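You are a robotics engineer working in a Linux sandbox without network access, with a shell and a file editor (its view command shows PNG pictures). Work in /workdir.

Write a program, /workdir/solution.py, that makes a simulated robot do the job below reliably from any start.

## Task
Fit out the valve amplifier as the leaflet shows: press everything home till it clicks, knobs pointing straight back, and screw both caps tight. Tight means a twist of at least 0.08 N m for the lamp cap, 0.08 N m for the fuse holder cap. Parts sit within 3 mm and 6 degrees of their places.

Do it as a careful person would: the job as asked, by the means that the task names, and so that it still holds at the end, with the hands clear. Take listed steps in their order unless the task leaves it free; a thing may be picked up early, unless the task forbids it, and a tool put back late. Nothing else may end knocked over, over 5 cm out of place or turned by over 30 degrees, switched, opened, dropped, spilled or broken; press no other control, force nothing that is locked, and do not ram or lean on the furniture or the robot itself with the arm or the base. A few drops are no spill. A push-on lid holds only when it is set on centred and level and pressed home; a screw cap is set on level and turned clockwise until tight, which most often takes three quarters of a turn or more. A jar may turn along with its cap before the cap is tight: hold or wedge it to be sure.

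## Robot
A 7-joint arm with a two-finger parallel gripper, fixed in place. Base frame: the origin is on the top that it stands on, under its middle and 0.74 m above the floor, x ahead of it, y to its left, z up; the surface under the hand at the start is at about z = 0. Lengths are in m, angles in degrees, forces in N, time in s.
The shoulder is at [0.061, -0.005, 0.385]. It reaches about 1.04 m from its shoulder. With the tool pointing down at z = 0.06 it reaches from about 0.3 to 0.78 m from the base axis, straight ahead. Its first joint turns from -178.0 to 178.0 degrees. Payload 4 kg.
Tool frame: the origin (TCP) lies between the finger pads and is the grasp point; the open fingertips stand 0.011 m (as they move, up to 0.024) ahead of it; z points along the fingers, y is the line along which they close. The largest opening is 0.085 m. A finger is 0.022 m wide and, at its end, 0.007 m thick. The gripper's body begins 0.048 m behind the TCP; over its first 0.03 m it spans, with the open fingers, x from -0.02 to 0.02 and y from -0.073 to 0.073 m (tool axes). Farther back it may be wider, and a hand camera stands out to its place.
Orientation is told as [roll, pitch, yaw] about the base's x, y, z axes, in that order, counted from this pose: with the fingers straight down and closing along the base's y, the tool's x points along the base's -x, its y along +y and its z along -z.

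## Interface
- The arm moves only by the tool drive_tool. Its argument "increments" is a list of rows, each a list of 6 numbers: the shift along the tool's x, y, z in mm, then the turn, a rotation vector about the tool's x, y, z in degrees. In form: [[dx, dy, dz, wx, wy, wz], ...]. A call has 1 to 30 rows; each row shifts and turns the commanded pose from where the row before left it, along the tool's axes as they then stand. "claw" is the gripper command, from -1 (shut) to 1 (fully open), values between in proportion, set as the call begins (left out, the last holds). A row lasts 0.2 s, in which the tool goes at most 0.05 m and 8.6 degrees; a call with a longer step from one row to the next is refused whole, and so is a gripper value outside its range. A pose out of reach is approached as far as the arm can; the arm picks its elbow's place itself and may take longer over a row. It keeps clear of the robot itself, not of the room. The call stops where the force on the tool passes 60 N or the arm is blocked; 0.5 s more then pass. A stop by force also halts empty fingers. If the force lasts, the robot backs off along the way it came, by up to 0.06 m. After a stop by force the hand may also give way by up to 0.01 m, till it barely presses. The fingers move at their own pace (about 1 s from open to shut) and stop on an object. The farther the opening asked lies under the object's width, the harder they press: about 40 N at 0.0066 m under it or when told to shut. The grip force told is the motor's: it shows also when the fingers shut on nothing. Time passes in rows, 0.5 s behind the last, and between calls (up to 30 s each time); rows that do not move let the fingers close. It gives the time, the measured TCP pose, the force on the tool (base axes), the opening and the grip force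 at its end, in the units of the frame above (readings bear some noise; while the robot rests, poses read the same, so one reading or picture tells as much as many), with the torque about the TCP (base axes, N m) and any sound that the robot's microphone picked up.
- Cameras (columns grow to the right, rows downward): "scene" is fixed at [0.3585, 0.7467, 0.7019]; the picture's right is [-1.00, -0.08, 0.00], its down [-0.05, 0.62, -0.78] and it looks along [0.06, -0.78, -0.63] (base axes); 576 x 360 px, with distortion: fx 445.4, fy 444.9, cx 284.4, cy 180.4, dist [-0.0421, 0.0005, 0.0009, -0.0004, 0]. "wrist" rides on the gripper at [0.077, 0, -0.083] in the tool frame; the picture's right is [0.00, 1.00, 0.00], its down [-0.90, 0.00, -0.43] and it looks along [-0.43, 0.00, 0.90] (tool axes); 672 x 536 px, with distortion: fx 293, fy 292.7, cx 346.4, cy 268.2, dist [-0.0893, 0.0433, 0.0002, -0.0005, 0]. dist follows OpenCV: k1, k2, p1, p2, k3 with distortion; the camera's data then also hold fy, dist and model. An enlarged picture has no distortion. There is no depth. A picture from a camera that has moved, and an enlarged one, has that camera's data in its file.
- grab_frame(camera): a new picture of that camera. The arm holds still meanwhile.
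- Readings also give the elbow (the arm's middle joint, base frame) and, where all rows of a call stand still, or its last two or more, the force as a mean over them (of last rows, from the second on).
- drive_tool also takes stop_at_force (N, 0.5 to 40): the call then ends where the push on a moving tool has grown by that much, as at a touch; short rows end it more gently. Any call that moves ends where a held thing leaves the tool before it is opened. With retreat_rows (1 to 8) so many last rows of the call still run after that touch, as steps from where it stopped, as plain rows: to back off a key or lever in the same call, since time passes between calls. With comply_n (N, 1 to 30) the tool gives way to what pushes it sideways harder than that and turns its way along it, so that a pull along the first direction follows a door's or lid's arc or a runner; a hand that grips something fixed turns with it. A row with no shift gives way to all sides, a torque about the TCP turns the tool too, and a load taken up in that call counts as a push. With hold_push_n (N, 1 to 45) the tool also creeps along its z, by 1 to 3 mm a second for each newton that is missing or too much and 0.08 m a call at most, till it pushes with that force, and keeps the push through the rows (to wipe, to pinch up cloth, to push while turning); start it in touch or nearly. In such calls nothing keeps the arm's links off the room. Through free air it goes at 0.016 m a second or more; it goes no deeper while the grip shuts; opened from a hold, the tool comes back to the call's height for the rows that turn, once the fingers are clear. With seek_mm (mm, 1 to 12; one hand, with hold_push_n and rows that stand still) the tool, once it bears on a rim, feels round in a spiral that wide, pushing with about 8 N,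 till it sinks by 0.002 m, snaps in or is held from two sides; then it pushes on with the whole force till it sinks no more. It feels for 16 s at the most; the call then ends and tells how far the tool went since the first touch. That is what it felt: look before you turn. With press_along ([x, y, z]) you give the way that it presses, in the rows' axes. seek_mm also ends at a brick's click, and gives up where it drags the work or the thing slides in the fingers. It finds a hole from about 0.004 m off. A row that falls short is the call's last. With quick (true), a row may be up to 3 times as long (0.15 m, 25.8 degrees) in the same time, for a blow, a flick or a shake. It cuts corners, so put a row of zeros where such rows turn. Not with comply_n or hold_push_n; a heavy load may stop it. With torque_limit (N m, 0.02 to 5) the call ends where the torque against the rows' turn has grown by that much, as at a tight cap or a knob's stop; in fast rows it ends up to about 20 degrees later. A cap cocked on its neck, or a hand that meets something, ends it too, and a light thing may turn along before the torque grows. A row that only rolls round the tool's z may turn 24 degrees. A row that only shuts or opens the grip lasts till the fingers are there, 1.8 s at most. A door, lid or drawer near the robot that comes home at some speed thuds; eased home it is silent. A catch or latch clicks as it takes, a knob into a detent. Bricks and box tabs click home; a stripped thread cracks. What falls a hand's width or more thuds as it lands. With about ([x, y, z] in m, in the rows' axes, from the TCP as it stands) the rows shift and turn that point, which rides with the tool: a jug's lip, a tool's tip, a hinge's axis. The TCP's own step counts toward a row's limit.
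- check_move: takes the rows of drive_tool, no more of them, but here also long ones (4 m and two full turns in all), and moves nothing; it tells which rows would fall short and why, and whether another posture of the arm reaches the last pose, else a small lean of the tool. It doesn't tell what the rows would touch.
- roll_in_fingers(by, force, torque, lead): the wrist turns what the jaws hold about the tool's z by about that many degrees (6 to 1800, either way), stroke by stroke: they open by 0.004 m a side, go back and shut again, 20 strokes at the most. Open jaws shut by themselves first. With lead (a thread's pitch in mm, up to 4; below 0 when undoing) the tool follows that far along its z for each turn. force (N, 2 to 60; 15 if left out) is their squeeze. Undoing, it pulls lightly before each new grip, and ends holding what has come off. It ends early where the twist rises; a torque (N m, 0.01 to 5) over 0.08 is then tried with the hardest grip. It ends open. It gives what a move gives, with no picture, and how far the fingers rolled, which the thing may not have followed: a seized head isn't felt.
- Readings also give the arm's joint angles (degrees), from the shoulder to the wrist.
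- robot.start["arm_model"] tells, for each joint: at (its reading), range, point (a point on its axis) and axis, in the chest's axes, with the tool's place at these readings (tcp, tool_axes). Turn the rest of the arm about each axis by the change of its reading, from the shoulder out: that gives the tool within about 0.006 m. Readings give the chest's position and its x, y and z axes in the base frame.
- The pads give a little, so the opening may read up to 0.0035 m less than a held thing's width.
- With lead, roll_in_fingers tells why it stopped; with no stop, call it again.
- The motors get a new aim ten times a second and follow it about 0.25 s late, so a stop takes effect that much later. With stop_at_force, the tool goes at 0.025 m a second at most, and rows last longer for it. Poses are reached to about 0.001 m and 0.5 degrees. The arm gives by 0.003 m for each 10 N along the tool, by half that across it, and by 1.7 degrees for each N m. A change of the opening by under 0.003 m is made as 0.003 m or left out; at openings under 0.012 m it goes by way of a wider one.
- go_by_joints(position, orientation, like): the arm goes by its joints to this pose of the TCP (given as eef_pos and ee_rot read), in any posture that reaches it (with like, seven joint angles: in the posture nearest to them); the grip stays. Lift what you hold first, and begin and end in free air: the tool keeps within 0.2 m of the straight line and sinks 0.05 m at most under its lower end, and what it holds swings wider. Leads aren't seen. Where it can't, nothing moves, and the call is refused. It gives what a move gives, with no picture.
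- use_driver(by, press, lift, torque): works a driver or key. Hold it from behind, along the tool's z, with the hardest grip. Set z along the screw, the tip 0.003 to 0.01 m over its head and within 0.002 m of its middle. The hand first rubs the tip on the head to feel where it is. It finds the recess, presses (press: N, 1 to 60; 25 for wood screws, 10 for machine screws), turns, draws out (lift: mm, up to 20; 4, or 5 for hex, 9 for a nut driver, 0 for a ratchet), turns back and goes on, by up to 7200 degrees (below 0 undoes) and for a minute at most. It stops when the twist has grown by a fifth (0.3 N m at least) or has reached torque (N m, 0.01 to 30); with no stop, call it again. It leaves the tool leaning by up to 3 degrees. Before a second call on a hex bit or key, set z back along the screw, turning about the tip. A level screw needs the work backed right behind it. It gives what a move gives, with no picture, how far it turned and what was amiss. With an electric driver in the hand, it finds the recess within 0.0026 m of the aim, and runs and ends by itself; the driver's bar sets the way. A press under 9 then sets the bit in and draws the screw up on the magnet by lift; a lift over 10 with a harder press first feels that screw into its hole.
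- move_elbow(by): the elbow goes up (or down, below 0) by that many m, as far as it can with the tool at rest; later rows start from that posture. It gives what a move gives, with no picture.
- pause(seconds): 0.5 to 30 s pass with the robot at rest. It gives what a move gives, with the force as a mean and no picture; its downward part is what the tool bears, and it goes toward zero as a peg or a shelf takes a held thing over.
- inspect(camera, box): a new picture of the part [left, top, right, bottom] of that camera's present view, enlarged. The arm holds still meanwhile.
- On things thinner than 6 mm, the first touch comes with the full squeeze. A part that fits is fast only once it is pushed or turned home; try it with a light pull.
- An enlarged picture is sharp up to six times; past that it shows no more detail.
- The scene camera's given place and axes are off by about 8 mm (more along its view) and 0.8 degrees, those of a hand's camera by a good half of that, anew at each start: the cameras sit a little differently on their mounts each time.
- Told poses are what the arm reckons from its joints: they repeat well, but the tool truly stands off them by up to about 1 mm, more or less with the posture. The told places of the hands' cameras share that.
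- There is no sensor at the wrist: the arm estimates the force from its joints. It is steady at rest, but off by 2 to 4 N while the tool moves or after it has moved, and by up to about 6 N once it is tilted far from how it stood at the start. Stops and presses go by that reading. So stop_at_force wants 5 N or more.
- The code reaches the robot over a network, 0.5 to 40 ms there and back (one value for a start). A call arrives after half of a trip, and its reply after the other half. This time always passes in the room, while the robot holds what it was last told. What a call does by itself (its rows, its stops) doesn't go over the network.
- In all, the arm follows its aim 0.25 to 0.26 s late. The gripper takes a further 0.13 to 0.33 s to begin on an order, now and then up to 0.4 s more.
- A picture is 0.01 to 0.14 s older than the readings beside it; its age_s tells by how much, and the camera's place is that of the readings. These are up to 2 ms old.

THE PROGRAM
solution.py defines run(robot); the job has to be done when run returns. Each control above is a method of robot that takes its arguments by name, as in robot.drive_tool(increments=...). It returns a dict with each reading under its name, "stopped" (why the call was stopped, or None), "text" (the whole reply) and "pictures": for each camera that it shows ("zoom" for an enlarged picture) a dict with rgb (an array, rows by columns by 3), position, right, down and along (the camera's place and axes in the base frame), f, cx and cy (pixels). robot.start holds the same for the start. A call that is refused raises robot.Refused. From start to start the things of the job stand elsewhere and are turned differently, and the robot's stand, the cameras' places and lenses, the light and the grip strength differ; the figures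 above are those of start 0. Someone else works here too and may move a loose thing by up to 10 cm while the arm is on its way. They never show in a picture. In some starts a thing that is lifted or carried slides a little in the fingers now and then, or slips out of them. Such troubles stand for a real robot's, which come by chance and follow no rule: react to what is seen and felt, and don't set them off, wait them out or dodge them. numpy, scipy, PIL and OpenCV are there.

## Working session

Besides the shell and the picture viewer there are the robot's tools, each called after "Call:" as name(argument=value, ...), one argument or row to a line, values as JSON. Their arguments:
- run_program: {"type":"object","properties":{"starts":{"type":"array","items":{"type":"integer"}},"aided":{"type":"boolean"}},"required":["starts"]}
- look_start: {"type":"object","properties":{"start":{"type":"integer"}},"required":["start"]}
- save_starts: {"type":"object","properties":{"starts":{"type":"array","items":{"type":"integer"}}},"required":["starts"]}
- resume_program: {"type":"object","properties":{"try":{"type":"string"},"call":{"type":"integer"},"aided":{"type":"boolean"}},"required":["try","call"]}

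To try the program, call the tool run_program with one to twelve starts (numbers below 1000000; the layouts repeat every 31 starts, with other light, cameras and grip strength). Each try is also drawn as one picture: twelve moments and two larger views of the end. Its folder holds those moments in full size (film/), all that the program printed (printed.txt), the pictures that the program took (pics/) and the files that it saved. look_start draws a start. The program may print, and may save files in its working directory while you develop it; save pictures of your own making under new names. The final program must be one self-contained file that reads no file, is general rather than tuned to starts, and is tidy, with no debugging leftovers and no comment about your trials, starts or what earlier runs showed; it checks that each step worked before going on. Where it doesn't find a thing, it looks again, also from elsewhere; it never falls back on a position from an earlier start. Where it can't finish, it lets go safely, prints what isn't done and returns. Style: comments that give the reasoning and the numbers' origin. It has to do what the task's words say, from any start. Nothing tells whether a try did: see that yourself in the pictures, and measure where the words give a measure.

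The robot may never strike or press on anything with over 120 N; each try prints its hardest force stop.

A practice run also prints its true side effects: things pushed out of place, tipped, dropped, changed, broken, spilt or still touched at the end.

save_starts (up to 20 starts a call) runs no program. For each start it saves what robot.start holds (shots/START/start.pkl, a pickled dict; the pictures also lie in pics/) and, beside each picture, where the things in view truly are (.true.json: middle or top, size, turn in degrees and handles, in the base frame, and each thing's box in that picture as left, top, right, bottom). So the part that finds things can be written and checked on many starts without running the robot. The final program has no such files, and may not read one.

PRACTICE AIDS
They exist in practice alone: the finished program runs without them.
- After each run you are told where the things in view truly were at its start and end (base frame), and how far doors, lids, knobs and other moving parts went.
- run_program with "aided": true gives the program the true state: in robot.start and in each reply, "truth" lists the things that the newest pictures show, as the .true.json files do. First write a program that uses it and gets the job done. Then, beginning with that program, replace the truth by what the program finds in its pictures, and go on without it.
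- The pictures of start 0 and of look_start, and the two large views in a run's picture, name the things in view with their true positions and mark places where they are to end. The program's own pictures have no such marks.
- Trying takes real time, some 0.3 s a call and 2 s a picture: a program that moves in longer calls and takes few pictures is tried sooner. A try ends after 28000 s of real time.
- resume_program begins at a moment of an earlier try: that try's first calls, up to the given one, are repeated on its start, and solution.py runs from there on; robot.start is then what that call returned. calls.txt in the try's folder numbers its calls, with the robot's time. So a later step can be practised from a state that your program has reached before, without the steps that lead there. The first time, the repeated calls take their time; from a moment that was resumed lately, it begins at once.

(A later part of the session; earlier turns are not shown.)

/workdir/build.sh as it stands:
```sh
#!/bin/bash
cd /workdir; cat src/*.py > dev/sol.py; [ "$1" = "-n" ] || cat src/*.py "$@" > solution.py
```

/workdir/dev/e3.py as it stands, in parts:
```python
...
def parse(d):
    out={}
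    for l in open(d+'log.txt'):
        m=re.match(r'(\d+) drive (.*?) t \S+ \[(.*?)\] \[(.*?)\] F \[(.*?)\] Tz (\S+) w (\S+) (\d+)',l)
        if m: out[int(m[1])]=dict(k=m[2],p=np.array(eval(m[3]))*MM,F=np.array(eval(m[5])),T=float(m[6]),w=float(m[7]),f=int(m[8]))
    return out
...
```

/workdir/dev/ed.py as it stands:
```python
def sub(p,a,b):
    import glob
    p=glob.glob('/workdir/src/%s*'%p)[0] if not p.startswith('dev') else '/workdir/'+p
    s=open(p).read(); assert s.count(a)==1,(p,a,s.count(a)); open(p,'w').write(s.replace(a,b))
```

```bash
cd /workdir; cat src/57_finding.py; cat dev/dev.py
```

```text
# --------------------------------------------------------------------------------------
# Finding parts
# --------------------------------------------------------------------------------------

UPSIDE_DOWN = about(Y, 180.0)
PART_SEEN = 0.08  # the score below which a fit is a chance one


def end_for_end(kind, pose):
    return pose @ Pose([0, 0, kind.length * MM], UPSIDE_DOWN)


def part_edges(kind, others):
    """The `edges` function of fit_edges for a part. What known things hide is worked out once.
    A picture in which the cloth hides most of the part is of no use."""
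    in_view = {}

    def edges(picture, pose):
        if picture not in in_view:
            points, tangents = kind.edges(pose.local(picture.pose.pos))
            shown = in_sight([kind.opaque(pose)] + others, pose.place(points), picture.pose.pos)
            in_view[picture] = points[shown], tangents[shown]
        points, tangents = in_view[picture]
        bare = ~picture.veiled(pose.place(points))
        bare &= bare.sum() > 0.4 * len(bare)
        return points[bare], tangents[bare]
    return edges


def tint_share(pictures, kind, pose, others):
    """How far the faces that the pictures show have the kind's colours (0 to 1). Shiny faces
    mirror the bench where they are seen at a slant, so those count for little."""
    points, normals, bands = (column[::5] for column in kind.skin)
    points, normals, bands = pose.place(points), normals @ pose.rot.T, bands[:, 0]
    found, total = np.zeros((2, len(kind.bands)))
    for picture in pictures:
        px, facing = picture.project(points), dot(normals, unit(picture.pose.pos - points))
        use = np.flatnonzero((facing > 0.2) & (bands >= 0) & picture.shows(px) & ~picture.veiled(points))
        if len(use):
            use = use[in_sight([kind.shape(pose)] + others, points[use], picture.pose.pos)]
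            tints = sample(picture.tints, px[use]) / 255
            for band, (tint, _, _) in enumerate(kind.bands):
                weight = facing[use] ** 3 * (bands[use] == band)
                found[band] += weight @ tints[:, tint]
                total[band] += weight.sum()
    weight = np.sqrt(total)
    return float(np.sqrt(found / np.maximum(total, 1e-9)) @ weight / max(weight.sum(), 1e-9)) ** 2


@dataclass
class Sighting:
    part: Part
    edges: float  # the share of its edges that the pictures show
    tints: float  # the share of its faces that have the right colour

    @property
    def score(self):
        return self.edges * self.tints

    @property
    def sure(self):
        """Whether to act on it. Edges count for more, since a shield may mirror its colour away.
        Fits to empty sockets and to clutter reach about 0.35."""
        return self.edges * max(self.tints, 0) ** 0.25 > 0.42


def fit_part(pictures, kind, pose, others, shift=2.0, rise=0.3, lean=0.5, swing=5.0):
    """Fits a part to pictures, from a pose whose place is known to about `shift` and `rise` (mm)
    and whose slope and yaw are known to about `lean` and `swing`."""
    part = Part(kind, pose)
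    across = unit(np.cross(UP, pose.axis)) if part.lying else X
    axes = np.array([across * lean, UP * swing if part.lying else Y * lean])

    def moved(x):
        return pose.turned(turn(x[3:] @ axes), part.middle).shifted(x[:3] * MM)

    x, support = fit_edges(pictures, lambda x, picture: (moved(x), picture.pose), part_edges(kind, others),
                           [shift, shift, rise, 1, 1], (3 * shift, 1, 0.6, 0.6), search=True)
    return Sighting(Part(kind, moved(x)), support, tint_share(pictures, kind, moved(x), others))


def fit_either_way(pictures, kind, pose, bench, others, slides=(0,)):
    """Fits a part from a rough pose, with either end as its top. One that lies is also tried
    at `slides` (mm) along its axis, the way in which a fit is most easily caught."""
    fits = []
    for slide, way in itertools.product(slides if Part(kind, pose).lying else (0,), (pose, end_for_end(kind, pose))):
        way = way.shifted(slide * MM * pose.axis)
        rough = fit_part(pictures, kind, way, [], shift=2.5, rise=1, lean=3, swing=8).part
        if rough.lying:
            way = bench.lay_down(kind, rough.middle, bearing(rough.pose.axis))
            fits.append(fit_part(pictures, kind, way, others, shift=1, rise=0.7, lean=3, swing=3))
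        else:
            fits.append(fit_part(pictures, kind, way, others))
    return max(fits, key=lambda fit: fit.score)


def hole_shown(pictures, kind, pose, others):
    """Above 0 if the end that should have the hole looks so, below 0 if it is plain black."""
    radius, height = kind.hole
    rim, tangents = ring(0, 0, height, radius, kind.spacing / 2)
    face = pose.place(ring(0, 0, height, (radius + kind.radius) / 2, kind.spacing / 2)[0])
    outward, evidence = pose.axis * (1 if height else -1), 0.0
    for picture in pictures:
        facing, px = unit(picture.pose.pos - face.mean(0)) @ outward, picture.project(face)
        shown = in_sight(others, face, picture.pose.pos) & picture.shows(px)
        if facing > 0.2 and shown.mean() > 0.4:
            black = sample(picture.tints, px[shown])[:, BLACK].mean() / 255
            support = fit_edges([picture], lambda x, picture: (pose.shifted(x * MM), picture.pose),
                                lambda *_: (rim, tangents), [1, 1, 1], (3, 0.6, 0.6), search=True)[1]
            evidence += facing * shown.mean() * (0.35 - black * (1 - support))
    return evidence


def fit_held(picture, load, grip_height, others):
    """Fits a part to a picture of it in the hand. Between the pads it can only slide, mostly
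    along its axis, and swivel about the line along which they close. Its radius shows to about
    0.12 mm, which leaves the camera's distance that much in doubt."""
    pose = picture.tool @ load.pose
    closing, pivot = picture.tool.rot[:, 1], pose.place([0, 0, grip_height])
    axes = np.array([pose.axis, np.cross(closing, pose.axis), closing])
    doubt = (Part(load.kind, pose).middle - picture.pose.pos) * 0.12 / load.kind.radius

    def state(x, picture):
        return (pose.turned(turn(x[3] * closing), pivot).shifted(x[:3] @ axes * MM),
                picture.pose.shifted(x[4] * doubt))

    x, support = fit_edges([picture], state, part_edges(load.kind, others), [3, 1, 0.25, 3, 1],
                           (8, 0.8, 0.5, 0.4), search=True)
    pose = state(x, picture)[0]
    return Sighting(Part(load.kind, pose), support, tint_share([picture], load.kind, pose, others))


def along_pointer(picture, pose):
    """A knob's pose turned so that x lies along the white bar on its top; None if none is seen.
    The bar's own direction is used, because 0.3 mm of error in the middle would make 3 degrees."""
    light = picture.tone().mean(-1)

    def contrast(angles, asides):
        """How much lighter it is just inside both long sides of a bar 1.6 mm wide than outside."""
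        along, across = heading(angles)[:, None, None], heading(angles + 90)[:, None, None]
        points = (np.arange(2.5, 8.3, 0.25)[:, None] * along + UP * (KNOB.length + 0.3)
                  + (asides[:, None] + [-1.05, -0.55, 0.55, 1.05])[..., None, None] * across)
        seen = sample(light, picture.project(pose.place(points * MM)))
        return np.sqrt(np.maximum(seen[:, [1, 2]] - seen[:, [0, 3]], 0)).mean(-1).prod(-1)

    angles, asides = grid(np.arange(0, 360, 3), np.arange(-1.2, 1.3, 0.15))
    rough = angles[contrast(angles, asides).argmax()]
    angles, asides = grid(rough + np.arange(-12, 12.1, 0.3), np.arange(-1.6, 1.61, 0.04))
    scores = contrast(angles, asides)
    if scores.max() < 0.35 or unit(picture.pose.pos - pose.pos) @ pose.axis < 0.3:
        return None
    return pose @ Pose(rot=about(UP, angles[scores > 0.9 * scores.max()].mean()))


def sharpest(pictures, point):
    """The pictures that show a point, the most detailed first."""
    return sorted((p for p in pictures if p.shows(p.project(point))), key=lambda p: p.pixel_size(point))


class TintMap:
    """The tints over a plan of the bench, as the mean of all pictures in which nothing known is
    in the way. A thing shows sharply only in the layer at its own height."""
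    STEP = 6 * MM

    def __init__(self, pictures, plan, bench):
        self.pictures, self.plan, self.bench = pictures, plan, bench
        self.ground = bench.ground(np.dstack([plan.xy, 0 * plan.xy[..., 0]]))
        # A fixture's body hides only what is lower. All else that is known is left out altogether.
        bodies = [solid for fixture, pose in bench.poses.items() for solid in fixture.slabs(pose)]
        known = [solid.corners() for solid in bench.things() if isinstance(solid, Rod)]
        known += [leaflet_solid(bench.leaflet, 2).corners()] if bench.leaflet else []
        self.covers = []  # for each pixel, the height below which it shows nothing of use
        for picture in pictures:
            cover = np.full(picture.open.shape, -1, np.float32)
            for box in sorted(bodies, key=lambda box: box.top):
                cover[picture.covered([box.corners()], 0) > 0] = box.top
            cover[picture.covered(known + [ROBOT_STAND[0].corners()], MM) > 0] = 1
            self.covers.append(cover)
        self.layer = functools.cache(self.layer)

    def layer(self, level):
        """Tints (0 to 1) this many steps above the ground, and how many pictures show each cell."""
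        points = np.dstack([self.plan.xy, self.ground + level * self.STEP])
        total, views = 0, 0
        for picture, cover in zip(self.pictures, self.covers):
            px = picture.project(points)
            seen = picture.shows(px) & (sample(cover, px) < points[..., 2] + MM)
            total, views = total + sample(picture.tints, px) * (seen / 255)[..., None], views + seen
        return (total / np.maximum(views, min(1.5, len(self.pictures)))[..., None]).astype(np.float32), views

    def foreign(self, level, breadth):
        """Cells of the bare bench where all pictures show something unknown, at least so broad.
        Deep shade on wood looks like rust."""
        tints, views = self.layer(level)
        cells = ((tints[..., WOOD] + tints[..., RUST] < 0.2) & (views > 1)
                 & (self.ground < self.bench.level + MM))
        disc = cv2.getStructuringElement(cv2.MORPH_ELLIPSE, (int(breadth / self.plan.cell) | 1,) * 2)
        return cv2.morphologyEx(cells.astype(np.uint8), cv2.MORPH_OPEN, disc)

    def bare(self):
        """The squares in which nothing but the bench top is seen."""
        wood = (self.layer(0)[0][..., WOOD] > 0.6) & (self.ground < self.bench.level + MM)
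        squares, hits = np.unique(np.round(self.plan.xy[wood] / SQUARE), axis=0, return_counts=True)
        return set(map(tuple, squares[hits > 0.85 * (SQUARE / self.plan.cell) ** 2]))

    def mean_at(self, points, weights, tint):
        """For each cell, the weighted mean of a tint at these offsets from it."""
        half = int(np.abs(points[:, :2]).max() / self.plan.cell) + 1
        column, row = np.round(points[:, :2] / self.plan.cell).astype(int).T + half
        levels, mean = np.round(points[:, 2] / self.STEP).astype(int), 0
        for level in np.unique(levels):
            kernel = np.zeros((2 * half + 1,) * 2, np.float32)
            np.add.at(kernel, (row, column), weights * (levels == level) / weights.sum())
            mean = mean + cv2.filter2D(self.layer(level)[0][..., tint], -1, kernel,
                                       borderType=cv2.BORDER_CONSTANT)
        return mean

    def match(self, kind, pose):
        """For each cell, how much it looks like the part in this pose: the right tints on the
        faces that look up, and no grey in a ring around them."""
        points, facing, bands = pose.place(kind.skin[0]), kind.skin[1] @ pose.rot[2], kind.skin[2][:, 0]
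        uppermost = points[:, 2] > Part(kind, pose).middle[2]
        shares = [self.mean_at(points[use], facing[use] ** 2, tint)
                  for band, (tint, _, _) in enumerate(kind.bands)
                  if (use := (bands == band) & (facing > 0.5) & uppermost).any()]
        if not shares:
            return np.zeros_like(self.ground)
        rim = np.abs(facing) < 0.3
        around = (points + 4 * MM * kind.skin[1] @ pose.rot.T)[rim & uppermost | rim & Part(kind, pose).lying]
        return np.prod(np.abs(shares), 0) ** (1 / len(shares)) - 0.7 * self.mean_at(around, np.ones(len(around)), GREY)

    def candidates(self, kind, most):
        """Rough poses at the likeliest places for a part: lying, upright or upside down."""
        lying = [Pose([0, 0, kind.radius * MM], about(UP, yaw) @ about(Y, 90.0))
                 @ Pose([0, 0, -kind.length / 2 * MM]) for yaw in np.arange(0, 360, 12.0)]
        found, cluttered = [], cv2.dilate(self.foreign(1, 0.04), np.ones((7, 7)))
        for poses, count in ((lying, most), ([Pose(), end_for_end(kind, Pose())], most // 2)):
            scores = np.array([self.match(kind, pose) for pose in poses])
            best = scores.max(0) * (1 - 0.4 * cluttered)  # plugs in the cable case look like valves
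            low = self.ground < self.bench.level + 0.06  # nothing gets onto a transformer
            cells = self.plan.peaks(low * scores.max(0) - 0.12, kind.radius * MM, 4 * count)
            for cell in sorted(cells, key=lambda cell: -best[cell])[:count]:
                pose = poses[scores[:, cell[0], cell[1]].argmax()]
                found.append((pose.shifted([*self.plan.xy[cell], self.ground[cell]]), best[cell]))
        return found

    def sightings(self, kind, most=5):
        """The candidates for a part after fitting them either way round, best first."""
        others, found = self.bench.things(), []
        for pose, match in self.candidates(kind, most):
            pictures = sharpest(self.pictures, Part(kind, pose).middle)[:6]
            found.append(fit_either_way(pictures, kind, pose, self.bench, others))
            found[-1].tints *= match
        return sorted(found, key=lambda s: -s.score)


class Clutter:
    """A solid for whatever else lies about (the cloth, the cable case): the space that looks
    foreign from all sides, in three layers. None of it was seen to be taller than 45 mm."""
    LAYERS = ((1, 12 * MM), (3, 26 * MM), (5, 45 * MM))  # TintMap level, and top

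    def __init__(self, tint_map):
        self.plan, self.level, cells, layers = tint_map.plan, tint_map.bench.level, 1, []
        for level, _ in self.LAYERS:
            cells = cells * tint_map.foreign(level, 9 * MM)
            layers.append(cv2.distanceTransform(1 - cells, cv2.DIST_L2, 5)
                          - cv2.distanceTransform(cells, cv2.DIST_L2, 5))
        self.aside = np.minimum(np.dstack(layers) * np.float32(self.plan.cell), 0.3)

    def distance(self, points):
        index = self.plan.index(points)
        inside = np.clip(index, 0, self.plan.count - 1)
        beyond = norm(index - inside)[..., None] * self.plan.cell
        aside = np.maximum(sample(self.aside, inside), np.where(beyond > 0, beyond, -1))
        above = points[..., 2:] - self.level - [top for _, top in self.LAYERS]
        return functools.reduce(np.minimum, np.moveaxis(outside(aside, above), -1, 0))




# ---------------- development wrapper ----------------
import pickle, time, sys, traceback
TN={'knob':'amplifier knob','fuse':'mains fuse','bulb':'pilot bulb','shield':'valve shield','rectifier':'rectifier valve'}
class Spy:
    def __init__(s, robot):
        s.r=robot; s.start=robot.start; s.Refused=robot.Refused; s.n=0; s.f=open('log.txt','w'); s.e=open('ev.txt','w'); s.last=robot.start; s.truth=[]; s.widths={}; s.truths={}
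    def ev(s,*a):
        print(s.n,'t%.0f'%s.last['time'],*a,file=s.e,flush=True); print('   #',*a,file=s.f,flush=True)
    def __getattr__(s,name):
        def call(**k):
            s.n+=1
            try: r=getattr(s.r,name)(**k)
            except s.Refused as e:
                print(s.n,name,'REFUSED',e,file=s.f); raise
            if name in('grab_frame','inspect'):
                s.truth=r.get('truth',[]); s.widths[s.n]=s.last['width']; s.truths[s.n]=s.truth; print(s.n,name,file=s.f)
            elif 'eef_pos' in r:
                s.last=r
                kk={a:(b if a!='increments' else len(b)) for a,b in k.items() if a not in('like','position','orientation','press_along')}
                kk=' '.join('%s=%s'%(a[:5],round(b,2)) for a,b in kk.items())
                print(s.n,name[:5],kk,'t',r['time'],np.round(np.array(r['eef_pos'])*1e3,1).tolist(),np.round(r['ee_rot']).astype(int).tolist(),'F',r['ft_force'],'Tz',r['ft_torque'][2],'w',round(r['width']*1e3,1),round(r['gripper_force']),'q',[round(x) for x in r['joint angles']],r.get('heard') or '',(r['stopped'] or '')[:70],file=s.f,flush=True)
                if r.get('heard') and 'snap' not in str(r['heard']): s.ev('HEARD',r['heard'])
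                if r['stopped'] and 'as was asked' not in r['stopped']: s.ev('STOP',r['stopped'][:110])
            return r
        return call
def mm(v): return '(%s)'%' '.join('%.1f'%x for x in np.asarray(v)*1e3)
def pdesc(p): return '%s %s %s'%(p.kind.name,'(%d %d %d)'%tuple(p.middle*1e3),'up%.0f'%angle_between(p.pose.axis,UP) if p.upright else 'LY%.0f/%.0f'%(bearing(p.pose.axis),angle_between(p.pose.axis,UP)))
def terr(R,p):
    T=[t for t in R.truth if t['name']==TN.get(p.kind.name,p.kind.name)]
    if not T: return ''
    t=min(T,key=lambda t:norm(t['centre']-p.middle)); d=p.middle-t['centre']
    return 'T%s/%s'%(mm(d),t['tilt']) if norm(d)<0.03 else ''
def snap(job,name):
    b=job.bench; pk=lambda P:(np.array(P.pos),np.array(P.rot)); c=job.arm.calibration
    pickle.dump(dict(parts=[(p.kind.name,pk(p.pose),SEATS.index(p.seat) if p.seat else None) for p in b.parts],poses={f.name:pk(p) for f,p in b.poses.items()},
      clutter=[(c_.plan.middle,c_.level,c_.aside) for c_ in b.clutter],level=b.level,bare=b.bare,leaflet=b.leaflet and pk(b.leaflet),err=pk(c.mount_error),plate=c.plate_rgb,widths=job.arm.robot.widths,truths=job.arm.robot.truths if name=='end' else {},
      load=(job.mover.load.kind.name,pk(job.mover.load.pose)) if job.mover.load else None,tool=pk(job.arm.tool),failed=[pk(p) for p in job.planner.failed]),open(name+'.pkl','wb'))
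def hook(owner,name,after=None,before=None):
    f=getattr(owner,name) if not isinstance(owner,dict) else owner[name]
    def g(*a,**k):
        c=before(*a,**k) if before else None
        r=f(*a,**k)
        if after: after(r,c,*a,**k)
        return r
    if isinstance(owner,dict): owner[name]=g
    else: setattr(owner,name,g)
def run(robot):
    R=Spy(robot); job=Job(R); G=globals(); last={}; ev=R.ev; cpu=time.process_time(); troubles=[]
    def keep(key): return lambda r,c,*a,**k: last.__setitem__(key,r)
    for n in('fit_part','fit_either_way','fit_held','fit_fixture','along_pointer'): hook(G,n,keep(n))
    sc=lambda s:'%d/%d'%(s.edges*100,s.tints*100)
    hook(G,'calibrate',lambda r,c,*a:ev('calib',mm(r[0].pos),rotvec_of(r[0].rot).round(2),'chassis',mm(r[1].pos),'%.1f s%.2f'%(r[1].yaw,r[2])))
    hook(Surveyor,'study',lambda r,c,s,p,side:ev('study',mm(p[:2]),'missing',{k.name:n for k,n in s.missing().items()}))
    hook(Surveyor,'locate',lambda r,c,s,f,*a:r and ev('located',f.name,mm(s.bench.poses[f].pos),'%.1f'%s.bench.poses[f].yaw))
    hook(Surveyor,'examine',lambda r,c,s,p:ev('examine',pdesc(last['fit_either_way'].part),sc(last['fit_either_way']),'ok' if last['fit_either_way'].sure else 'NO',terr(R,last['fit_either_way'].part)))
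    hook(Surveyor,'search',lambda r,c,*a,**k:snap(job,'s%04d'%R.n))
    hook(Surveyor,'confirm',lambda r,c,s,p,P,**k:(len(P)==1 or not r or 'shift' in k) and ev(' glance%s'%(len(P) if len(P)>1 else ''),p.kind.name,sc(last['fit_part']),'d',mm(last['fit_part'].part.pose.pos-c.pos),'a%.1f'%angle_between(c.axis,last['fit_part'].part.pose.axis),'z%.1f'%(p.pose.pos[2]*1e3),
         ('ptr %.1f%s'%(wrap(p.pose.yaw-job.bench.poses[CHASSIS].yaw-90),'' if last.get('along_pointer') else '?')) if p.kind is KNOB else '',terr(R,p),'' if r else 'FAIL'),lambda s,p,P,**k:p.pose)
    def tdesc(T):
        if not T: return None
        tool=T.part.pose@T.grip
        if not T.goals: return '%s c%.1f DRAG %s tilt%.0f'%(pdesc(T.part),T.cost,mm(T.drag),angle_between(tool.axis,-UP))
        g=T.goals[0]
        return '%s c%.1f %sa%.0f h%.0f tilt%.0f -> %s'%(pdesc(T.part),T.cost,'END ' if abs(T.grip.rot[2,1])>.7 else '',angle_between(T.grip.axis,-UP),T.grip.place([0,0,tip_reach(T.width)])[2]*1e3,angle_between(tool.axis,-UP),'seat' if g.seat and g.seat.fixture is CHASSIS else 'stand' if g.pose.axis[2]>.7 else 'lay')
    def planned(r,c,*a):
        ev('PLAN',tdesc(r),'cpu%.0f'%(time.process_time()-c))
        if not r or r.cost>6: snap(job,'p%04d'%R.n)
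    for n in('next_transfer','clearing_transfer'): hook(Planner,n,planned,lambda *a:time.process_time())
    hook(Planner,'stroke',lambda r,c,*a:ev(' stroke tilt%.0f sweep%.0f'%(angle_between(r[0].axis,-UP),r[2])))
    hook(Handler,'grip',lambda r,c,s,tool,w,p:p.seat or ev(' grip w%.1f/%.1f f%.0f'%(s.arm.width*1e3,w*1e3,s.arm.reading['gripper_force']),'off',mm(tool.local(s.arm.tool.pos))))
    hook(Handler,'sound',lambda r,c,s,tool,p:ev(' sound dz%.1f tool%.1f'%((p.middle[2]-c)*1e3,(s.arm.tool.pos[2]-tool.pos[2])*1e3)),lambda s,tool,p:p.middle[2])
    def held(r,c,s,**k):
        if 'fit_held' not in last: return
        S=last.pop('fit_held'); d=(s.arm.tool@c).inverse()@S.part.pose
        ev(' held',sc(S),'d',mm(S.part.pose.pos-(s.arm.tool@c).pos),'a%.1f'%angle_between(d.axis,UP),('spin%.1f%s'%((c.inverse()@s.mover.load.pose).yaw,'' if last.get('along_pointer') else '?')) if S.part.kind is KNOB else '','TAKEN' if norm(c.pos-s.mover.load.pose.pos)>1e-5 else '',terr(R,S.part))
    hook(Handler,'measure_held',held,lambda s,**k:s.mover.load.pose)
    hook(Handler,'refit',lambda r,c,s,f:ev(' refit s%.2f'%last['fit_fixture'][1],mm((r@c).pos-c.pos),'%.2f'%r.yaw),lambda s,f:s.bench.poses[f])
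    hook(Handler,'insert',lambda r,c,s,g,t:ev(' inserted foot',mm(s.held().pose.pos-s.bench.place(g.seat,0).pos),'clicks',s.arm.clicks-c),lambda s,*a:s.arm.clicks)
    hook(Handler,'press_on_top',lambda r,c,s,p:ev(' top press',p.clicked))
    hook(Handler,'true_pointer',lambda r,c,s,seat:ev(' trued by %.1f'%wrap(s.arm.tool.yaw-c),'left',last['along_pointer'] and round(wrap(last['along_pointer'].yaw-s.bench.place(seat,0).yaw),1)),lambda s,seat:s.arm.tool.yaw)
    hook(Mover,'cross_over',lambda r,c,s,g,q,f:r or ev(' NOCROSS',mm(g.pos),'tilt%.0f'%angle_between(g.axis,-UP),q.round(),s.arm.joints.round()))
    hook(Handler,'screw_tight',lambda r,c,s,p:ev(' screwed',r))
    def rec(s,t,seat): ev('TROUBLE',t); troubles.append('%d:%s'%(R.n,str(t)[:40])); snap(job,'t%04d'%R.n)
    hook(Job,'recover',None,rec)
    hook(Job,'fill',None,lambda s,seat:ev('== seat',SEATS.index(seat),seat.kind.name))
    G['print']=lambda *a,**k:__import__('builtins').print(*a,**k) if 'file' in k else None
    try:
        try: experiment(job,R) if "experiment" in G else job.run()
        except (Trouble,Hopeless) as t: ev('GAVE UP',t)
        job.finish()
    except Exception: ev('EXC',traceback.format_exc()); sys.stdout.write(traceback.format_exc()[-400:])
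    snap(job,'end'); del G['print']
    print('done',len(job.done),'t%.0f'%R.last['time'],'cpu%.0f'%(time.process_time()-cpu),'calls',R.n,'rss',__import__('resource').getrusage(0).ru_maxrss//1024,len(troubles),'troubles',' | '.join(troubles[:3]))
```

```bash
cd /workdir/dev; python3 - <<'E'
from ed import sub
sub('57','''    @property
    def sure(self):
        """Whether to act on it. Edges count for more, since a shield may mirror its colour away.
        Fits to empty sockets and to clutter reach about 0.35."""
        return self.edges * max(self.tints, 0) ** 0.25 > 0.42
''','''    @property
    def certainty(self):
        """Edges count for more than colours, since a shield may mirror its colour away."""
        return self.edges * max(self.tints, 0) ** 0.25

    @property
    def sure(self):
        """Whether a part is where it was expected. Fits to empty sockets reach about 0.35."""
        return self.certainty > 0.42
''')
sub('70','''        if sighting.sure and len(pictures) > 1:
''','''        if sighting.certainty > 0.46 and len(pictures) > 1:  # a plug in the cable case reaches 0.42
''')
E
cd ..; ./build.sh dev/dev.py; python3 -c "import ast;ast.parse(open('solution.py').read())"
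```

```text
(no output)
```

Call:
run_program(
  starts=[28,2,3,7,8,11,12,14],
  aided=true,
)

```text
start 28: the program ran to its end; ended at 1426 s after 961 calls; force stops 0; side effects: none; picture: runs/024_start28/film.png
truly, at the start (base frame, m): amplifier chassis middle [0.28, 0.21, 0.057], turned -90.0 degrees; preamp valve middle [0.238, 0.582, 0.041], turned -90.0 degrees; valve shield middle [0.369, -0.054, 0.022], turned 150.0 degrees; preamp valve middle [0.238, 0.522, 0.041], turned -90.0 degrees; valve shield middle [0.348, -0.115, 0.039], turned -90.0 degrees; preamp valve middle [0.226, 0.417, 0.011], turned 166.0 degrees; valve shield middle [0.348, -0.18, 0.039], turned -90.0 degrees; power valve middle [0.3, 0.582, 0.05], turned -90.0 degrees; power valve middle [0.3, 0.522, 0.05], turned -90.0 degrees; rectifier valve middle [0.3, 0.462, 0.055], turned -90.0 degrees; amplifier knob middle [0.298, -0.047, 0.017], turned -70.0 degrees; amplifier knob middle [0.298, -0.109, 0.017], turned -125.0 degrees; amplifier knob middle [0.298, -0.171, 0.017], turned -40.0 degrees; amplifier knob middle [0.255, -0.059, 0.017], turned -100.0 degrees; amplifier knob middle [0.255, -0.121, 0.017], turned -60.0 degrees; amplifier knob middle [0.255, -0.183, 0.017], turned -145.0 degrees
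truly, at the end (base frame, m): amplifier chassis middle [0.28, 0.21, 0.057], turned -90.0 degrees; valve shield middle [0.278, 0.25, 0.083], turned 0.0 degrees; valve shield middle [0.278, 0.305, 0.083], turned -32.0 degrees; valve shield middle [0.278, 0.36, 0.083], turned -105.0 degrees; power valve middle [0.278, 0.123, 0.094], turned -120.0 degrees; power valve middle [0.278, 0.185, 0.094], turned -105.0 degrees; rectifier valve middle [0.277, 0.06, 0.099], turned -165.0 degrees; amplifier knob middle [0.212, 0.145, 0.064], turned -92.0 degrees; amplifier knob middle [0.212, 0.365, 0.064], turned -91.0 degrees; amplifier knob middle [0.212, 0.321, 0.064], turned -91.0 degrees; amplifier knob middle [0.212, 0.189, 0.064], turned -90.0 degrees; amplifier knob middle [0.212, 0.277, 0.064], turned -89.0 degrees; amplifier knob middle [0.212, 0.233, 0.064], turned -92.0 degrees; lamp cap middle [0.212, 0.095, 0.073], turned -45.0 degrees; fuse holder cap middle [0.212, 0.048, 0.079], turned -45.0 degrees; knob board middle [0.28, -0.115, 0.01], turned -90.0 degrees
done 19 t1426 cpu89 calls 961 rss 480 1 troubles 874:the shield has shifted

start 2: the program ran to its end; ended at 1258 s after 797 calls; force stops 0; side effects: none; picture: runs/024_start2/film.png
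truly, at the start (base frame, m): amplifier chassis middle [0.274, 0.21, 0.057], turned -88.0 degrees; preamp valve middle [0.238, 0.582, 0.041], turned -90.0 degrees; valve shield middle [0.35, -0.021, 0.022], turned -178.0 degrees; preamp valve middle [0.189, 0.516, 0.01], turned -162.0 degrees; valve shield middle [0.34, -0.118, 0.039], turned -94.0 degrees; preamp valve middle [0.238, 0.462, 0.041], turned -90.0 degrees; valve shield middle [0.336, -0.182, 0.039], turned -94.0 degrees; power valve middle [0.3, 0.582, 0.05], turned -90.0 degrees; power valve middle [0.3, 0.522, 0.05], turned -90.0 degrees; rectifier valve middle [0.3, 0.462, 0.055], turned -90.0 degrees; amplifier knob middle [0.295, -0.046, 0.017], turned -74.0 degrees; amplifier knob middle [0.291, -0.108, 0.017], turned -129.0 degrees; amplifier knob middle [0.287, -0.17, 0.017], turned -44.0 degrees; amplifier knob middle [0.252, -0.055, 0.017], turned -104.0 degrees; amplifier knob middle [0.247, -0.117, 0.017], turned -64.0 degrees; amplifier knob middle [0.243, -0.179, 0.017], turned -149.0 degrees
truly, at the end (base frame, m): amplifier chassis middle [0.274, 0.21, 0.057], turned -88.0 degrees; valve shield middle [0.27, 0.25, 0.083], turned -27.0 degrees; valve shield middle [0.266, 0.36, 0.083], turned -28.0 degrees; valve shield middle [0.268, 0.305, 0.083], turned 137.0 degrees; power valve middle [0.275, 0.123, 0.094], turned -117.0 degrees; power valve middle [0.272, 0.185, 0.094], turned -163.0 degrees; rectifier valve middle [0.277, 0.059, 0.099], turned -163.0 degrees; amplifier knob middle [0.208, 0.142, 0.064], turned -88.0 degrees; amplifier knob middle [0.202, 0.318, 0.064], turned -88.0 degrees; amplifier knob middle [0.205, 0.23, 0.064], turned -89.0 degrees; amplifier knob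 middle [0.207, 0.186, 0.064], turned -88.0 degrees; amplifier knob middle [0.203, 0.274, 0.064], turned -89.0 degrees; amplifier knob middle [0.2, 0.362, 0.064], turned -88.0 degrees; lamp cap middle [0.21, 0.092, 0.073], turned -43.0 degrees; fuse holder cap middle [0.212, 0.045, 0.079], turned -43.0 degrees; knob board middle [0.273, -0.113, 0.01], turned -94.0 degrees
done 19 t1258 cpu75 calls 797 rss 448 2 troubles 266:the bulb is not where it should be | 694:the shield has shifted

start 3: the program ran to its end; ended at 1470 s after 941 calls; force stops 0; side effects: none; picture: runs/024_start3/film.png
truly, at the start (base frame, m): amplifier chassis middle [0.27, 0.267, 0.057], turned -92.0 degrees; preamp valve middle [0.226, 0.634, 0.041], turned -83.0 degrees; valve shield middle [0.348, 0.0, 0.039], turned -90.0 degrees; preamp valve middle [0.232, 0.574, 0.041], turned -83.0 degrees; valve shield middle [0.347, -0.052, 0.022], turned 127.0 degrees; preamp valve middle [0.239, 0.515, 0.041], turned -83.0 degrees; valve shield middle [0.362, -0.113, 0.022], turned -110.0 degrees; power valve middle [0.287, 0.641, 0.05], turned -83.0 degrees; power valve middle [0.294, 0.582, 0.05], turned -83.0 degrees; rectifier valve middle [0.301, 0.522, 0.055], turned -83.0 degrees; amplifier knob middle [0.298, 0.003, 0.017], turned -70.0 degrees; amplifier knob middle [0.298, -0.059, 0.017], turned -125.0 degrees; amplifier knob middle [0.298, -0.121, 0.017], turned -40.0 degrees; amplifier knob middle [0.255, -0.009, 0.017], turned -100.0 degrees; amplifier knob middle [0.255, -0.071, 0.017], turned -60.0 degrees; amplifier knob middle [0.255, -0.133, 0.017], turned -145.0 degrees
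truly, at the end (base frame, m): amplifier chassis middle [0.27, 0.267, 0.057], turned -92.0 degrees; valve shield middle [0.273, 0.417, 0.083], turned -77.0 degrees; preamp valve middle [0.269, 0.307, 0.081], turned -2.0 degrees; valve shield middle [0.27, 0.307, 0.083], turned -59.0 degrees; valve shield middle [0.271, 0.362, 0.083], turned -2.0 degrees; power valve middle [0.266, 0.18, 0.094], turned -137.0 degrees; power valve middle [0.268, 0.243, 0.094], turned -92.0 degrees; rectifier valve middle [0.263, 0.117, 0.099], turned -107.0 degrees; amplifier knob middle [0.2, 0.205, 0.064], turned -92.0 degrees; amplifier knob middle [0.207, 0.424, 0.064], turned -91.0 degrees; amplifier knob middle [0.203, 0.293, 0.064], turned -93.0 degrees; amplifier knob middle [0.202, 0.249, 0.064], turned -92.0 degrees; amplifier knob middle [0.206, 0.38, 0.064], turned -90.0 degrees; amplifier knob middle [0.204, 0.336, 0.064], turned -94.0 degrees; lamp cap middle [0.199, 0.155, 0.073], turned -62.0 degrees; fuse holder cap middle [0.197, 0.108, 0.079], turned -32.0 degrees
done 19 t1470 cpu90 calls 941 rss 493 4 troubles 746:the shield is not where it should be | 799:the arm did not arrive | 806:the shield has shifted

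start 7: the program ran to its end; ended at 1197 s after 742 calls; force stops 0; side effects: none; picture: runs/024_start7/film.png
truly, at the start (base frame, m): amplifier chassis middle [0.288, 0.216, 0.057], turned -89.0 degrees; preamp valve middle [0.192, 0.599, 0.011], turned 164.0 degrees; valve shield middle [0.392, 0.0, 0.014], turned 68.0 degrees; preamp valve middle [0.238, 0.522, 0.041], turned -90.0 degrees; valve shield middle [0.372, -0.124, 0.022], turned 95.0 degrees; preamp valve middle [0.238, 0.462, 0.041], turned -90.0 degrees; valve shield middle [0.384, -0.204, 0.021], turned 18.0 degrees; power valve middle [0.3, 0.582, 0.05], turned -90.0 degrees; power valve middle [0.3, 0.522, 0.05], turned -90.0 degrees; rectifier valve middle [0.3, 0.462, 0.055], turned -90.0 degrees; amplifier knob middle [0.298, -0.047, 0.017], turned -70.0 degrees; amplifier knob middle [0.298, -0.109, 0.017], turned -125.0 degrees; amplifier knob middle [0.298, -0.171, 0.017], turned -40.0 degrees; amplifier knob middle [0.255, -0.059, 0.017], turned -100.0 degrees; amplifier knob middle [0.255, -0.121, 0.017], turned -60.0 degrees; amplifier knob middle [0.255, -0.183, 0.017], turned -145.0 degrees
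truly, at the end (base frame, m): amplifier chassis middle [0.288, 0.216, 0.057], turned -89.0 degrees; preamp valve middle [0.286, 0.256, 0.081], turned 32.0 degrees; preamp valve middle [0.285, 0.311, 0.081], turned 136.0 degrees; valve shield middle [0.372, -0.139, 0.022], turned 99.0 degrees; valve shield middle [0.284, 0.366, 0.083], turned 152.0 degrees; power valve middle [0.301, 0.582, 0.05], turned -90.0 degrees; power valve middle [0.301, 0.522, 0.05], turned -90.0 degrees; rectifier valve middle [0.301, 0.462, 0.055], turned -90.0 degrees; amplifier knob middle [0.222, 0.15, 0.064], turned -89.0 degrees; amplifier knob middle [0.218, 0.37, 0.064], turned -89.0 degrees; amplifier knob middle [0.221, 0.194, 0.064], turned -92.0 degrees; amplifier knob middle [0.22, 0.238, 0.064], turned -89.0 degrees; amplifier knob middle [0.219, 0.326, 0.064], turned -90.0 degrees; amplifier knob middle [0.219, 0.282, 0.064], turned -88.0 degrees; lamp cap middle [0.222, 0.1, 0.073], turned -44.0 degrees; fuse holder cap middle [0.223, 0.053, 0.079], turned -44.0 degrees
done 14 t1197 cpu99 calls 742 rss 465 12 troubles 620:the shield is not where it should be | 700:the arm did not arrive | 703:the arm did not arrive

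start 8: the program ran to its end; ended at 1213 s after 765 calls; force stops 0; side effects: none; picture: runs/024_start8/film.png
truly, at the start (base frame, m): amplifier chassis middle [0.287, 0.215, 0.057], turned -96.0 degrees; preamp valve middle [0.238, 0.582, 0.041], turned -90.0 degrees; valve shield middle [0.357, -0.069, 0.022], turned -157.0 degrees; preamp valve middle [0.19, 0.514, 0.011], turned 80.0 degrees; valve shield middle [0.348, -0.115, 0.039], turned -90.0 degrees; preamp valve middle [0.238, 0.462, 0.041], turned -90.0 degrees; valve shield middle [0.411, -0.199, 0.014], turned -2.0 degrees; power valve middle [0.3, 0.582, 0.05], turned -90.0 degrees; power valve middle [0.3, 0.522, 0.05], turned -90.0 degrees; rectifier valve middle [0.3, 0.462, 0.055], turned -90.0 degrees; amplifier knob middle [0.298, -0.047, 0.017], turned -70.0 degrees; amplifier knob middle [0.298, -0.109, 0.017], turned -125.0 degrees; amplifier knob middle [0.298, -0.171, 0.017], turned -40.0 degrees; amplifier knob middle [0.25, -0.08, 0.017], turned 89.0 degrees; amplifier knob middle [0.255, -0.121, 0.017], turned -60.0 degrees; amplifier knob middle [0.255, -0.183, 0.017], turned -145.0 degrees
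truly, at the end (base frame, m): amplifier chassis middle [0.287, 0.215, 0.057], turned -96.0 degrees; valve shield middle [0.289, 0.255, 0.083], turned -56.0 degrees; valve shield middle [0.3, 0.365, 0.083], turned -36.0 degrees; valve shield middle [0.295, 0.31, 0.083], turned 67.0 degrees; power valve middle [0.277, 0.129, 0.094], turned -126.0 degrees; power valve middle [0.283, 0.191, 0.094], turned -110.0 degrees; rectifier valve middle [0.27, 0.066, 0.099], turned -96.0 degrees; amplifier knob middle [0.218, 0.201, 0.064], turned -96.0 degrees; amplifier knob middle [0.235, 0.376, 0.064], turned -95.0 degrees; amplifier knob middle [0.226, 0.289, 0.064], turned -98.0 degrees; amplifier knob middle [0.213, 0.158, 0.064], turned -95.0 degrees; amplifier knob middle [0.231, 0.333, 0.064], turned -97.0 degrees; amplifier knob middle [0.222, 0.245, 0.064], turned -95.0 degrees; lamp cap middle [0.208, 0.108, 0.073], turned 68.0 degrees; fuse holder cap middle [0.203, 0.061, 0.079], turned -36.0 degrees; knob board middle [0.28, -0.115, 0.01], turned -90.0 degrees
done 19 t1213 cpu82 calls 765 rss 537 1 troubles 660:the shield has shifted

start 11: the program ran to its end; ended at 1171 s after 768 calls; force stops 0; side effects: none; picture: runs/024_start11/film.png
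truly, at the start (base frame, m): amplifier chassis middle [0.282, 0.212, 0.057], turned -87.0 degrees; preamp valve middle [0.172, 0.605, 0.011], turned 157.0 degrees; valve shield middle [0.348, -0.05, 0.039], turned -90.0 degrees; preamp valve middle [0.237, 0.515, 0.041], turned -93.0 degrees; valve shield middle [0.348, -0.115, 0.039], turned -90.0 degrees; preamp valve middle [0.19, 0.504, 0.01], turned 155.0 degrees; valve shield middle [0.348, -0.18, 0.039], turned -90.0 degrees; power valve middle [0.302, 0.572, 0.05], turned -93.0 degrees; power valve middle [0.299, 0.512, 0.05], turned -93.0 degrees; rectifier valve middle [0.296, 0.452, 0.055], turned -93.0 degrees; amplifier knob middle [0.298, -0.047, 0.017], turned -70.0 degrees; amplifier knob middle [0.298, -0.109, 0.017], turned -125.0 degrees; amplifier knob middle [0.298, -0.171, 0.017], turned -40.0 degrees; amplifier knob middle [0.255, -0.059, 0.017], turned -100.0 degrees; amplifier knob middle [0.255, -0.121, 0.017], turned -60.0 degrees; amplifier knob middle [0.255, -0.183, 0.017], turned -145.0 degrees
truly, at the end (base frame, m): amplifier chassis middle [0.282, 0.212, 0.057], turned -87.0 degrees; valve shield middle [0.273, 0.362, 0.083], turned -103.0 degrees; valve shield middle [0.278, 0.252, 0.083], turned -27.0 degrees; preamp valve middle [0.278, 0.252, 0.081], turned -26.0 degrees; valve shield middle [0.275, 0.307, 0.083], turned -29.0 degrees; power valve middle [0.281, 0.187, 0.094], turned -132.0 degrees; power valve middle [0.284, 0.125, 0.094], turned -117.0 degrees; rectifier valve middle [0.287, 0.062, 0.099], turned -162.0 degrees; amplifier knob middle [0.217, 0.144, 0.064], turned -87.0 degrees; amplifier knob middle [0.209, 0.319, 0.064], turned -87.0 degrees; amplifier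 knob middle [0.213, 0.232, 0.064], turned -87.0 degrees; amplifier knob middle [0.215, 0.188, 0.064], turned -87.0 degrees; amplifier knob middle [0.211, 0.275, 0.064], turned -85.0 degrees; amplifier knob middle [0.207, 0.363, 0.064], turned -88.0 degrees; lamp cap middle [0.22, 0.094, 0.073], turned -27.0 degrees; fuse holder cap middle [0.222, 0.047, 0.079], turned -42.0 degrees
done 19 t1171 cpu59 calls 768 rss 437 1 troubles 233:the knob cannot be put there as it is he

start 12: the program ran to its end; ended at 1400 s after 885 calls; force stops 0; side effects: bt shirt was pushed out of place; picture: runs/024_start12/film.png
truly, at the start (base frame, m): amplifier chassis middle [0.274, 0.158, 0.057], turned -91.0 degrees; preamp valve middle [0.189, 0.439, 0.01], turned 158.0 degrees; valve shield middle [0.364, -0.092, 0.022], turned 156.0 degrees; preamp valve middle [0.157, 0.476, 0.01], turned 100.0 degrees; valve shield middle [0.348, -0.165, 0.039], turned -90.0 degrees; preamp valve middle [0.238, 0.412, 0.041], turned -90.0 degrees; valve shield middle [0.511, -0.29, 0.014], turned 157.0 degrees; power valve middle [0.3, 0.532, 0.05], turned -90.0 degrees; power valve middle [0.3, 0.472, 0.05], turned -90.0 degrees; rectifier valve middle [0.3, 0.412, 0.055], turned -90.0 degrees; amplifier knob middle [0.298, -0.097, 0.017], turned -70.0 degrees; amplifier knob middle [0.298, -0.159, 0.017], turned -125.0 degrees; amplifier knob middle [0.298, -0.221, 0.017], turned -40.0 degrees; amplifier knob middle [0.255, -0.109, 0.017], turned -100.0 degrees; amplifier knob middle [0.255, -0.171, 0.017], turned -60.0 degrees; amplifier knob middle [0.255, -0.233, 0.017], turned -145.0 degrees
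truly, at the end (base frame, m): amplifier chassis middle [0.274, 0.158, 0.057], turned -91.0 degrees; valve shield middle [0.274, 0.253, 0.083], turned 15.0 degrees; valve shield middle [0.275, 0.308, 0.083], turned -31.0 degrees; valve shield middle [0.273, 0.198, 0.083], turned -163.0 degrees; power valve middle [0.271, 0.071, 0.094], turned -91.0 degrees; power valve middle [0.272, 0.133, 0.094], turned -121.0 degrees; rectifier valve middle [0.27, 0.009, 0.099], turned -166.0 degrees; amplifier knob middle [0.205, 0.094, 0.064], turned -91.0 degrees; amplifier knob middle [0.209, 0.314, 0.064], turned -91.0 degrees; amplifier knob middle [0.207, 0.182, 0.064], turned -90.0 degrees; amplifier knob middle [0.206, 0.138, 0.064], turned -89.0 degrees; amplifier knob middle [0.208, 0.27, 0.064], turned -89.0 degrees; amplifier knob middle [0.208, 0.226, 0.064], turned -91.0 degrees; lamp cap middle [0.205, 0.044, 0.073], turned -46.0 degrees; fuse holder cap middle [0.204, -0.003, 0.079], turned -46.0 degrees; amplifier leaflet middle [0.523, 0.058, 0.133], turned -96.0 degrees
done 19 t1400 cpu78 calls 885 rss 474 2 troubles 286:the fingers did not get hold of the bulb | 741:the shield has shifted

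start 14: the program ran to its end; ended at 1930 s after 1167 calls; force stops 0; side effects: none; picture: runs/024_start14/film.png
truly, at the start (base frame, m): amplifier chassis middle [0.28, 0.16, 0.057], turned -90.0 degrees; preamp valve middle [0.192, 0.52, 0.011], turned -92.0 degrees; valve shield middle [0.378, -0.064, 0.022], turned 108.0 degrees; preamp valve middle [0.207, 0.373, 0.01], turned -105.0 degrees; valve shield middle [0.348, -0.165, 0.039], turned -90.0 degrees; preamp valve middle [0.256, 0.579, 0.01], turned 72.0 degrees; valve shield middle [0.487, -0.267, 0.014], turned -18.0 degrees; power valve middle [0.3, 0.532, 0.05], turned -90.0 degrees; power valve middle [0.3, 0.472, 0.05], turned -90.0 degrees; rectifier valve middle [0.3, 0.412, 0.055], turned -90.0 degrees; amplifier knob middle [0.298, -0.097, 0.017], turned -70.0 degrees; amplifier knob middle [0.298, -0.159, 0.017], turned -125.0 degrees; amplifier knob middle [0.298, -0.221, 0.017], turned -40.0 degrees; amplifier knob middle [0.254, -0.125, 0.017], turned -127.0 degrees; amplifier knob middle [0.255, -0.171, 0.017], turned -60.0 degrees; amplifier knob middle [0.255, -0.233, 0.017], turned -145.0 degrees
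truly, at the end (base frame, m): amplifier chassis middle [0.28, 0.16, 0.057], turned -90.0 degrees; valve shield middle [0.278, 0.2, 0.083], turned 1.0 degrees; valve shield middle [0.278, 0.31, 0.083], turned 135.0 degrees; valve shield middle [0.278, 0.255, 0.083], turned -121.0 degrees; power valve middle [0.278, 0.073, 0.094], turned -90.0 degrees; power valve middle [0.277, 0.135, 0.094], turned -120.0 degrees; rectifier valve middle [0.278, 0.01, 0.099], turned -165.0 degrees; amplifier knob middle [0.212, 0.139, 0.064], turned -90.0 degrees; amplifier knob middle [0.212, 0.315, 0.064], turned -90.0 degrees; amplifier knob middle [0.212, 0.183, 0.064], turned -89.0 degrees; amplifier knob middle [0.212, 0.095, 0.064], turned -90.0 degrees; amplifier knob middle [0.212, 0.227, 0.064], turned -90.0 degrees; amplifier knob middle [0.212, 0.271, 0.064], turned -91.0 degrees; lamp cap middle [0.212, 0.045, 0.073], turned -45.0 degrees; fuse holder cap middle [0.212, -0.002, 0.079], turned -45.0 degrees; knob board middle [0.28, -0.165, 0.01], turned -90.0 degrees
done 19 t1930 cpu131 calls 1167 rss 460 0 troubles
```

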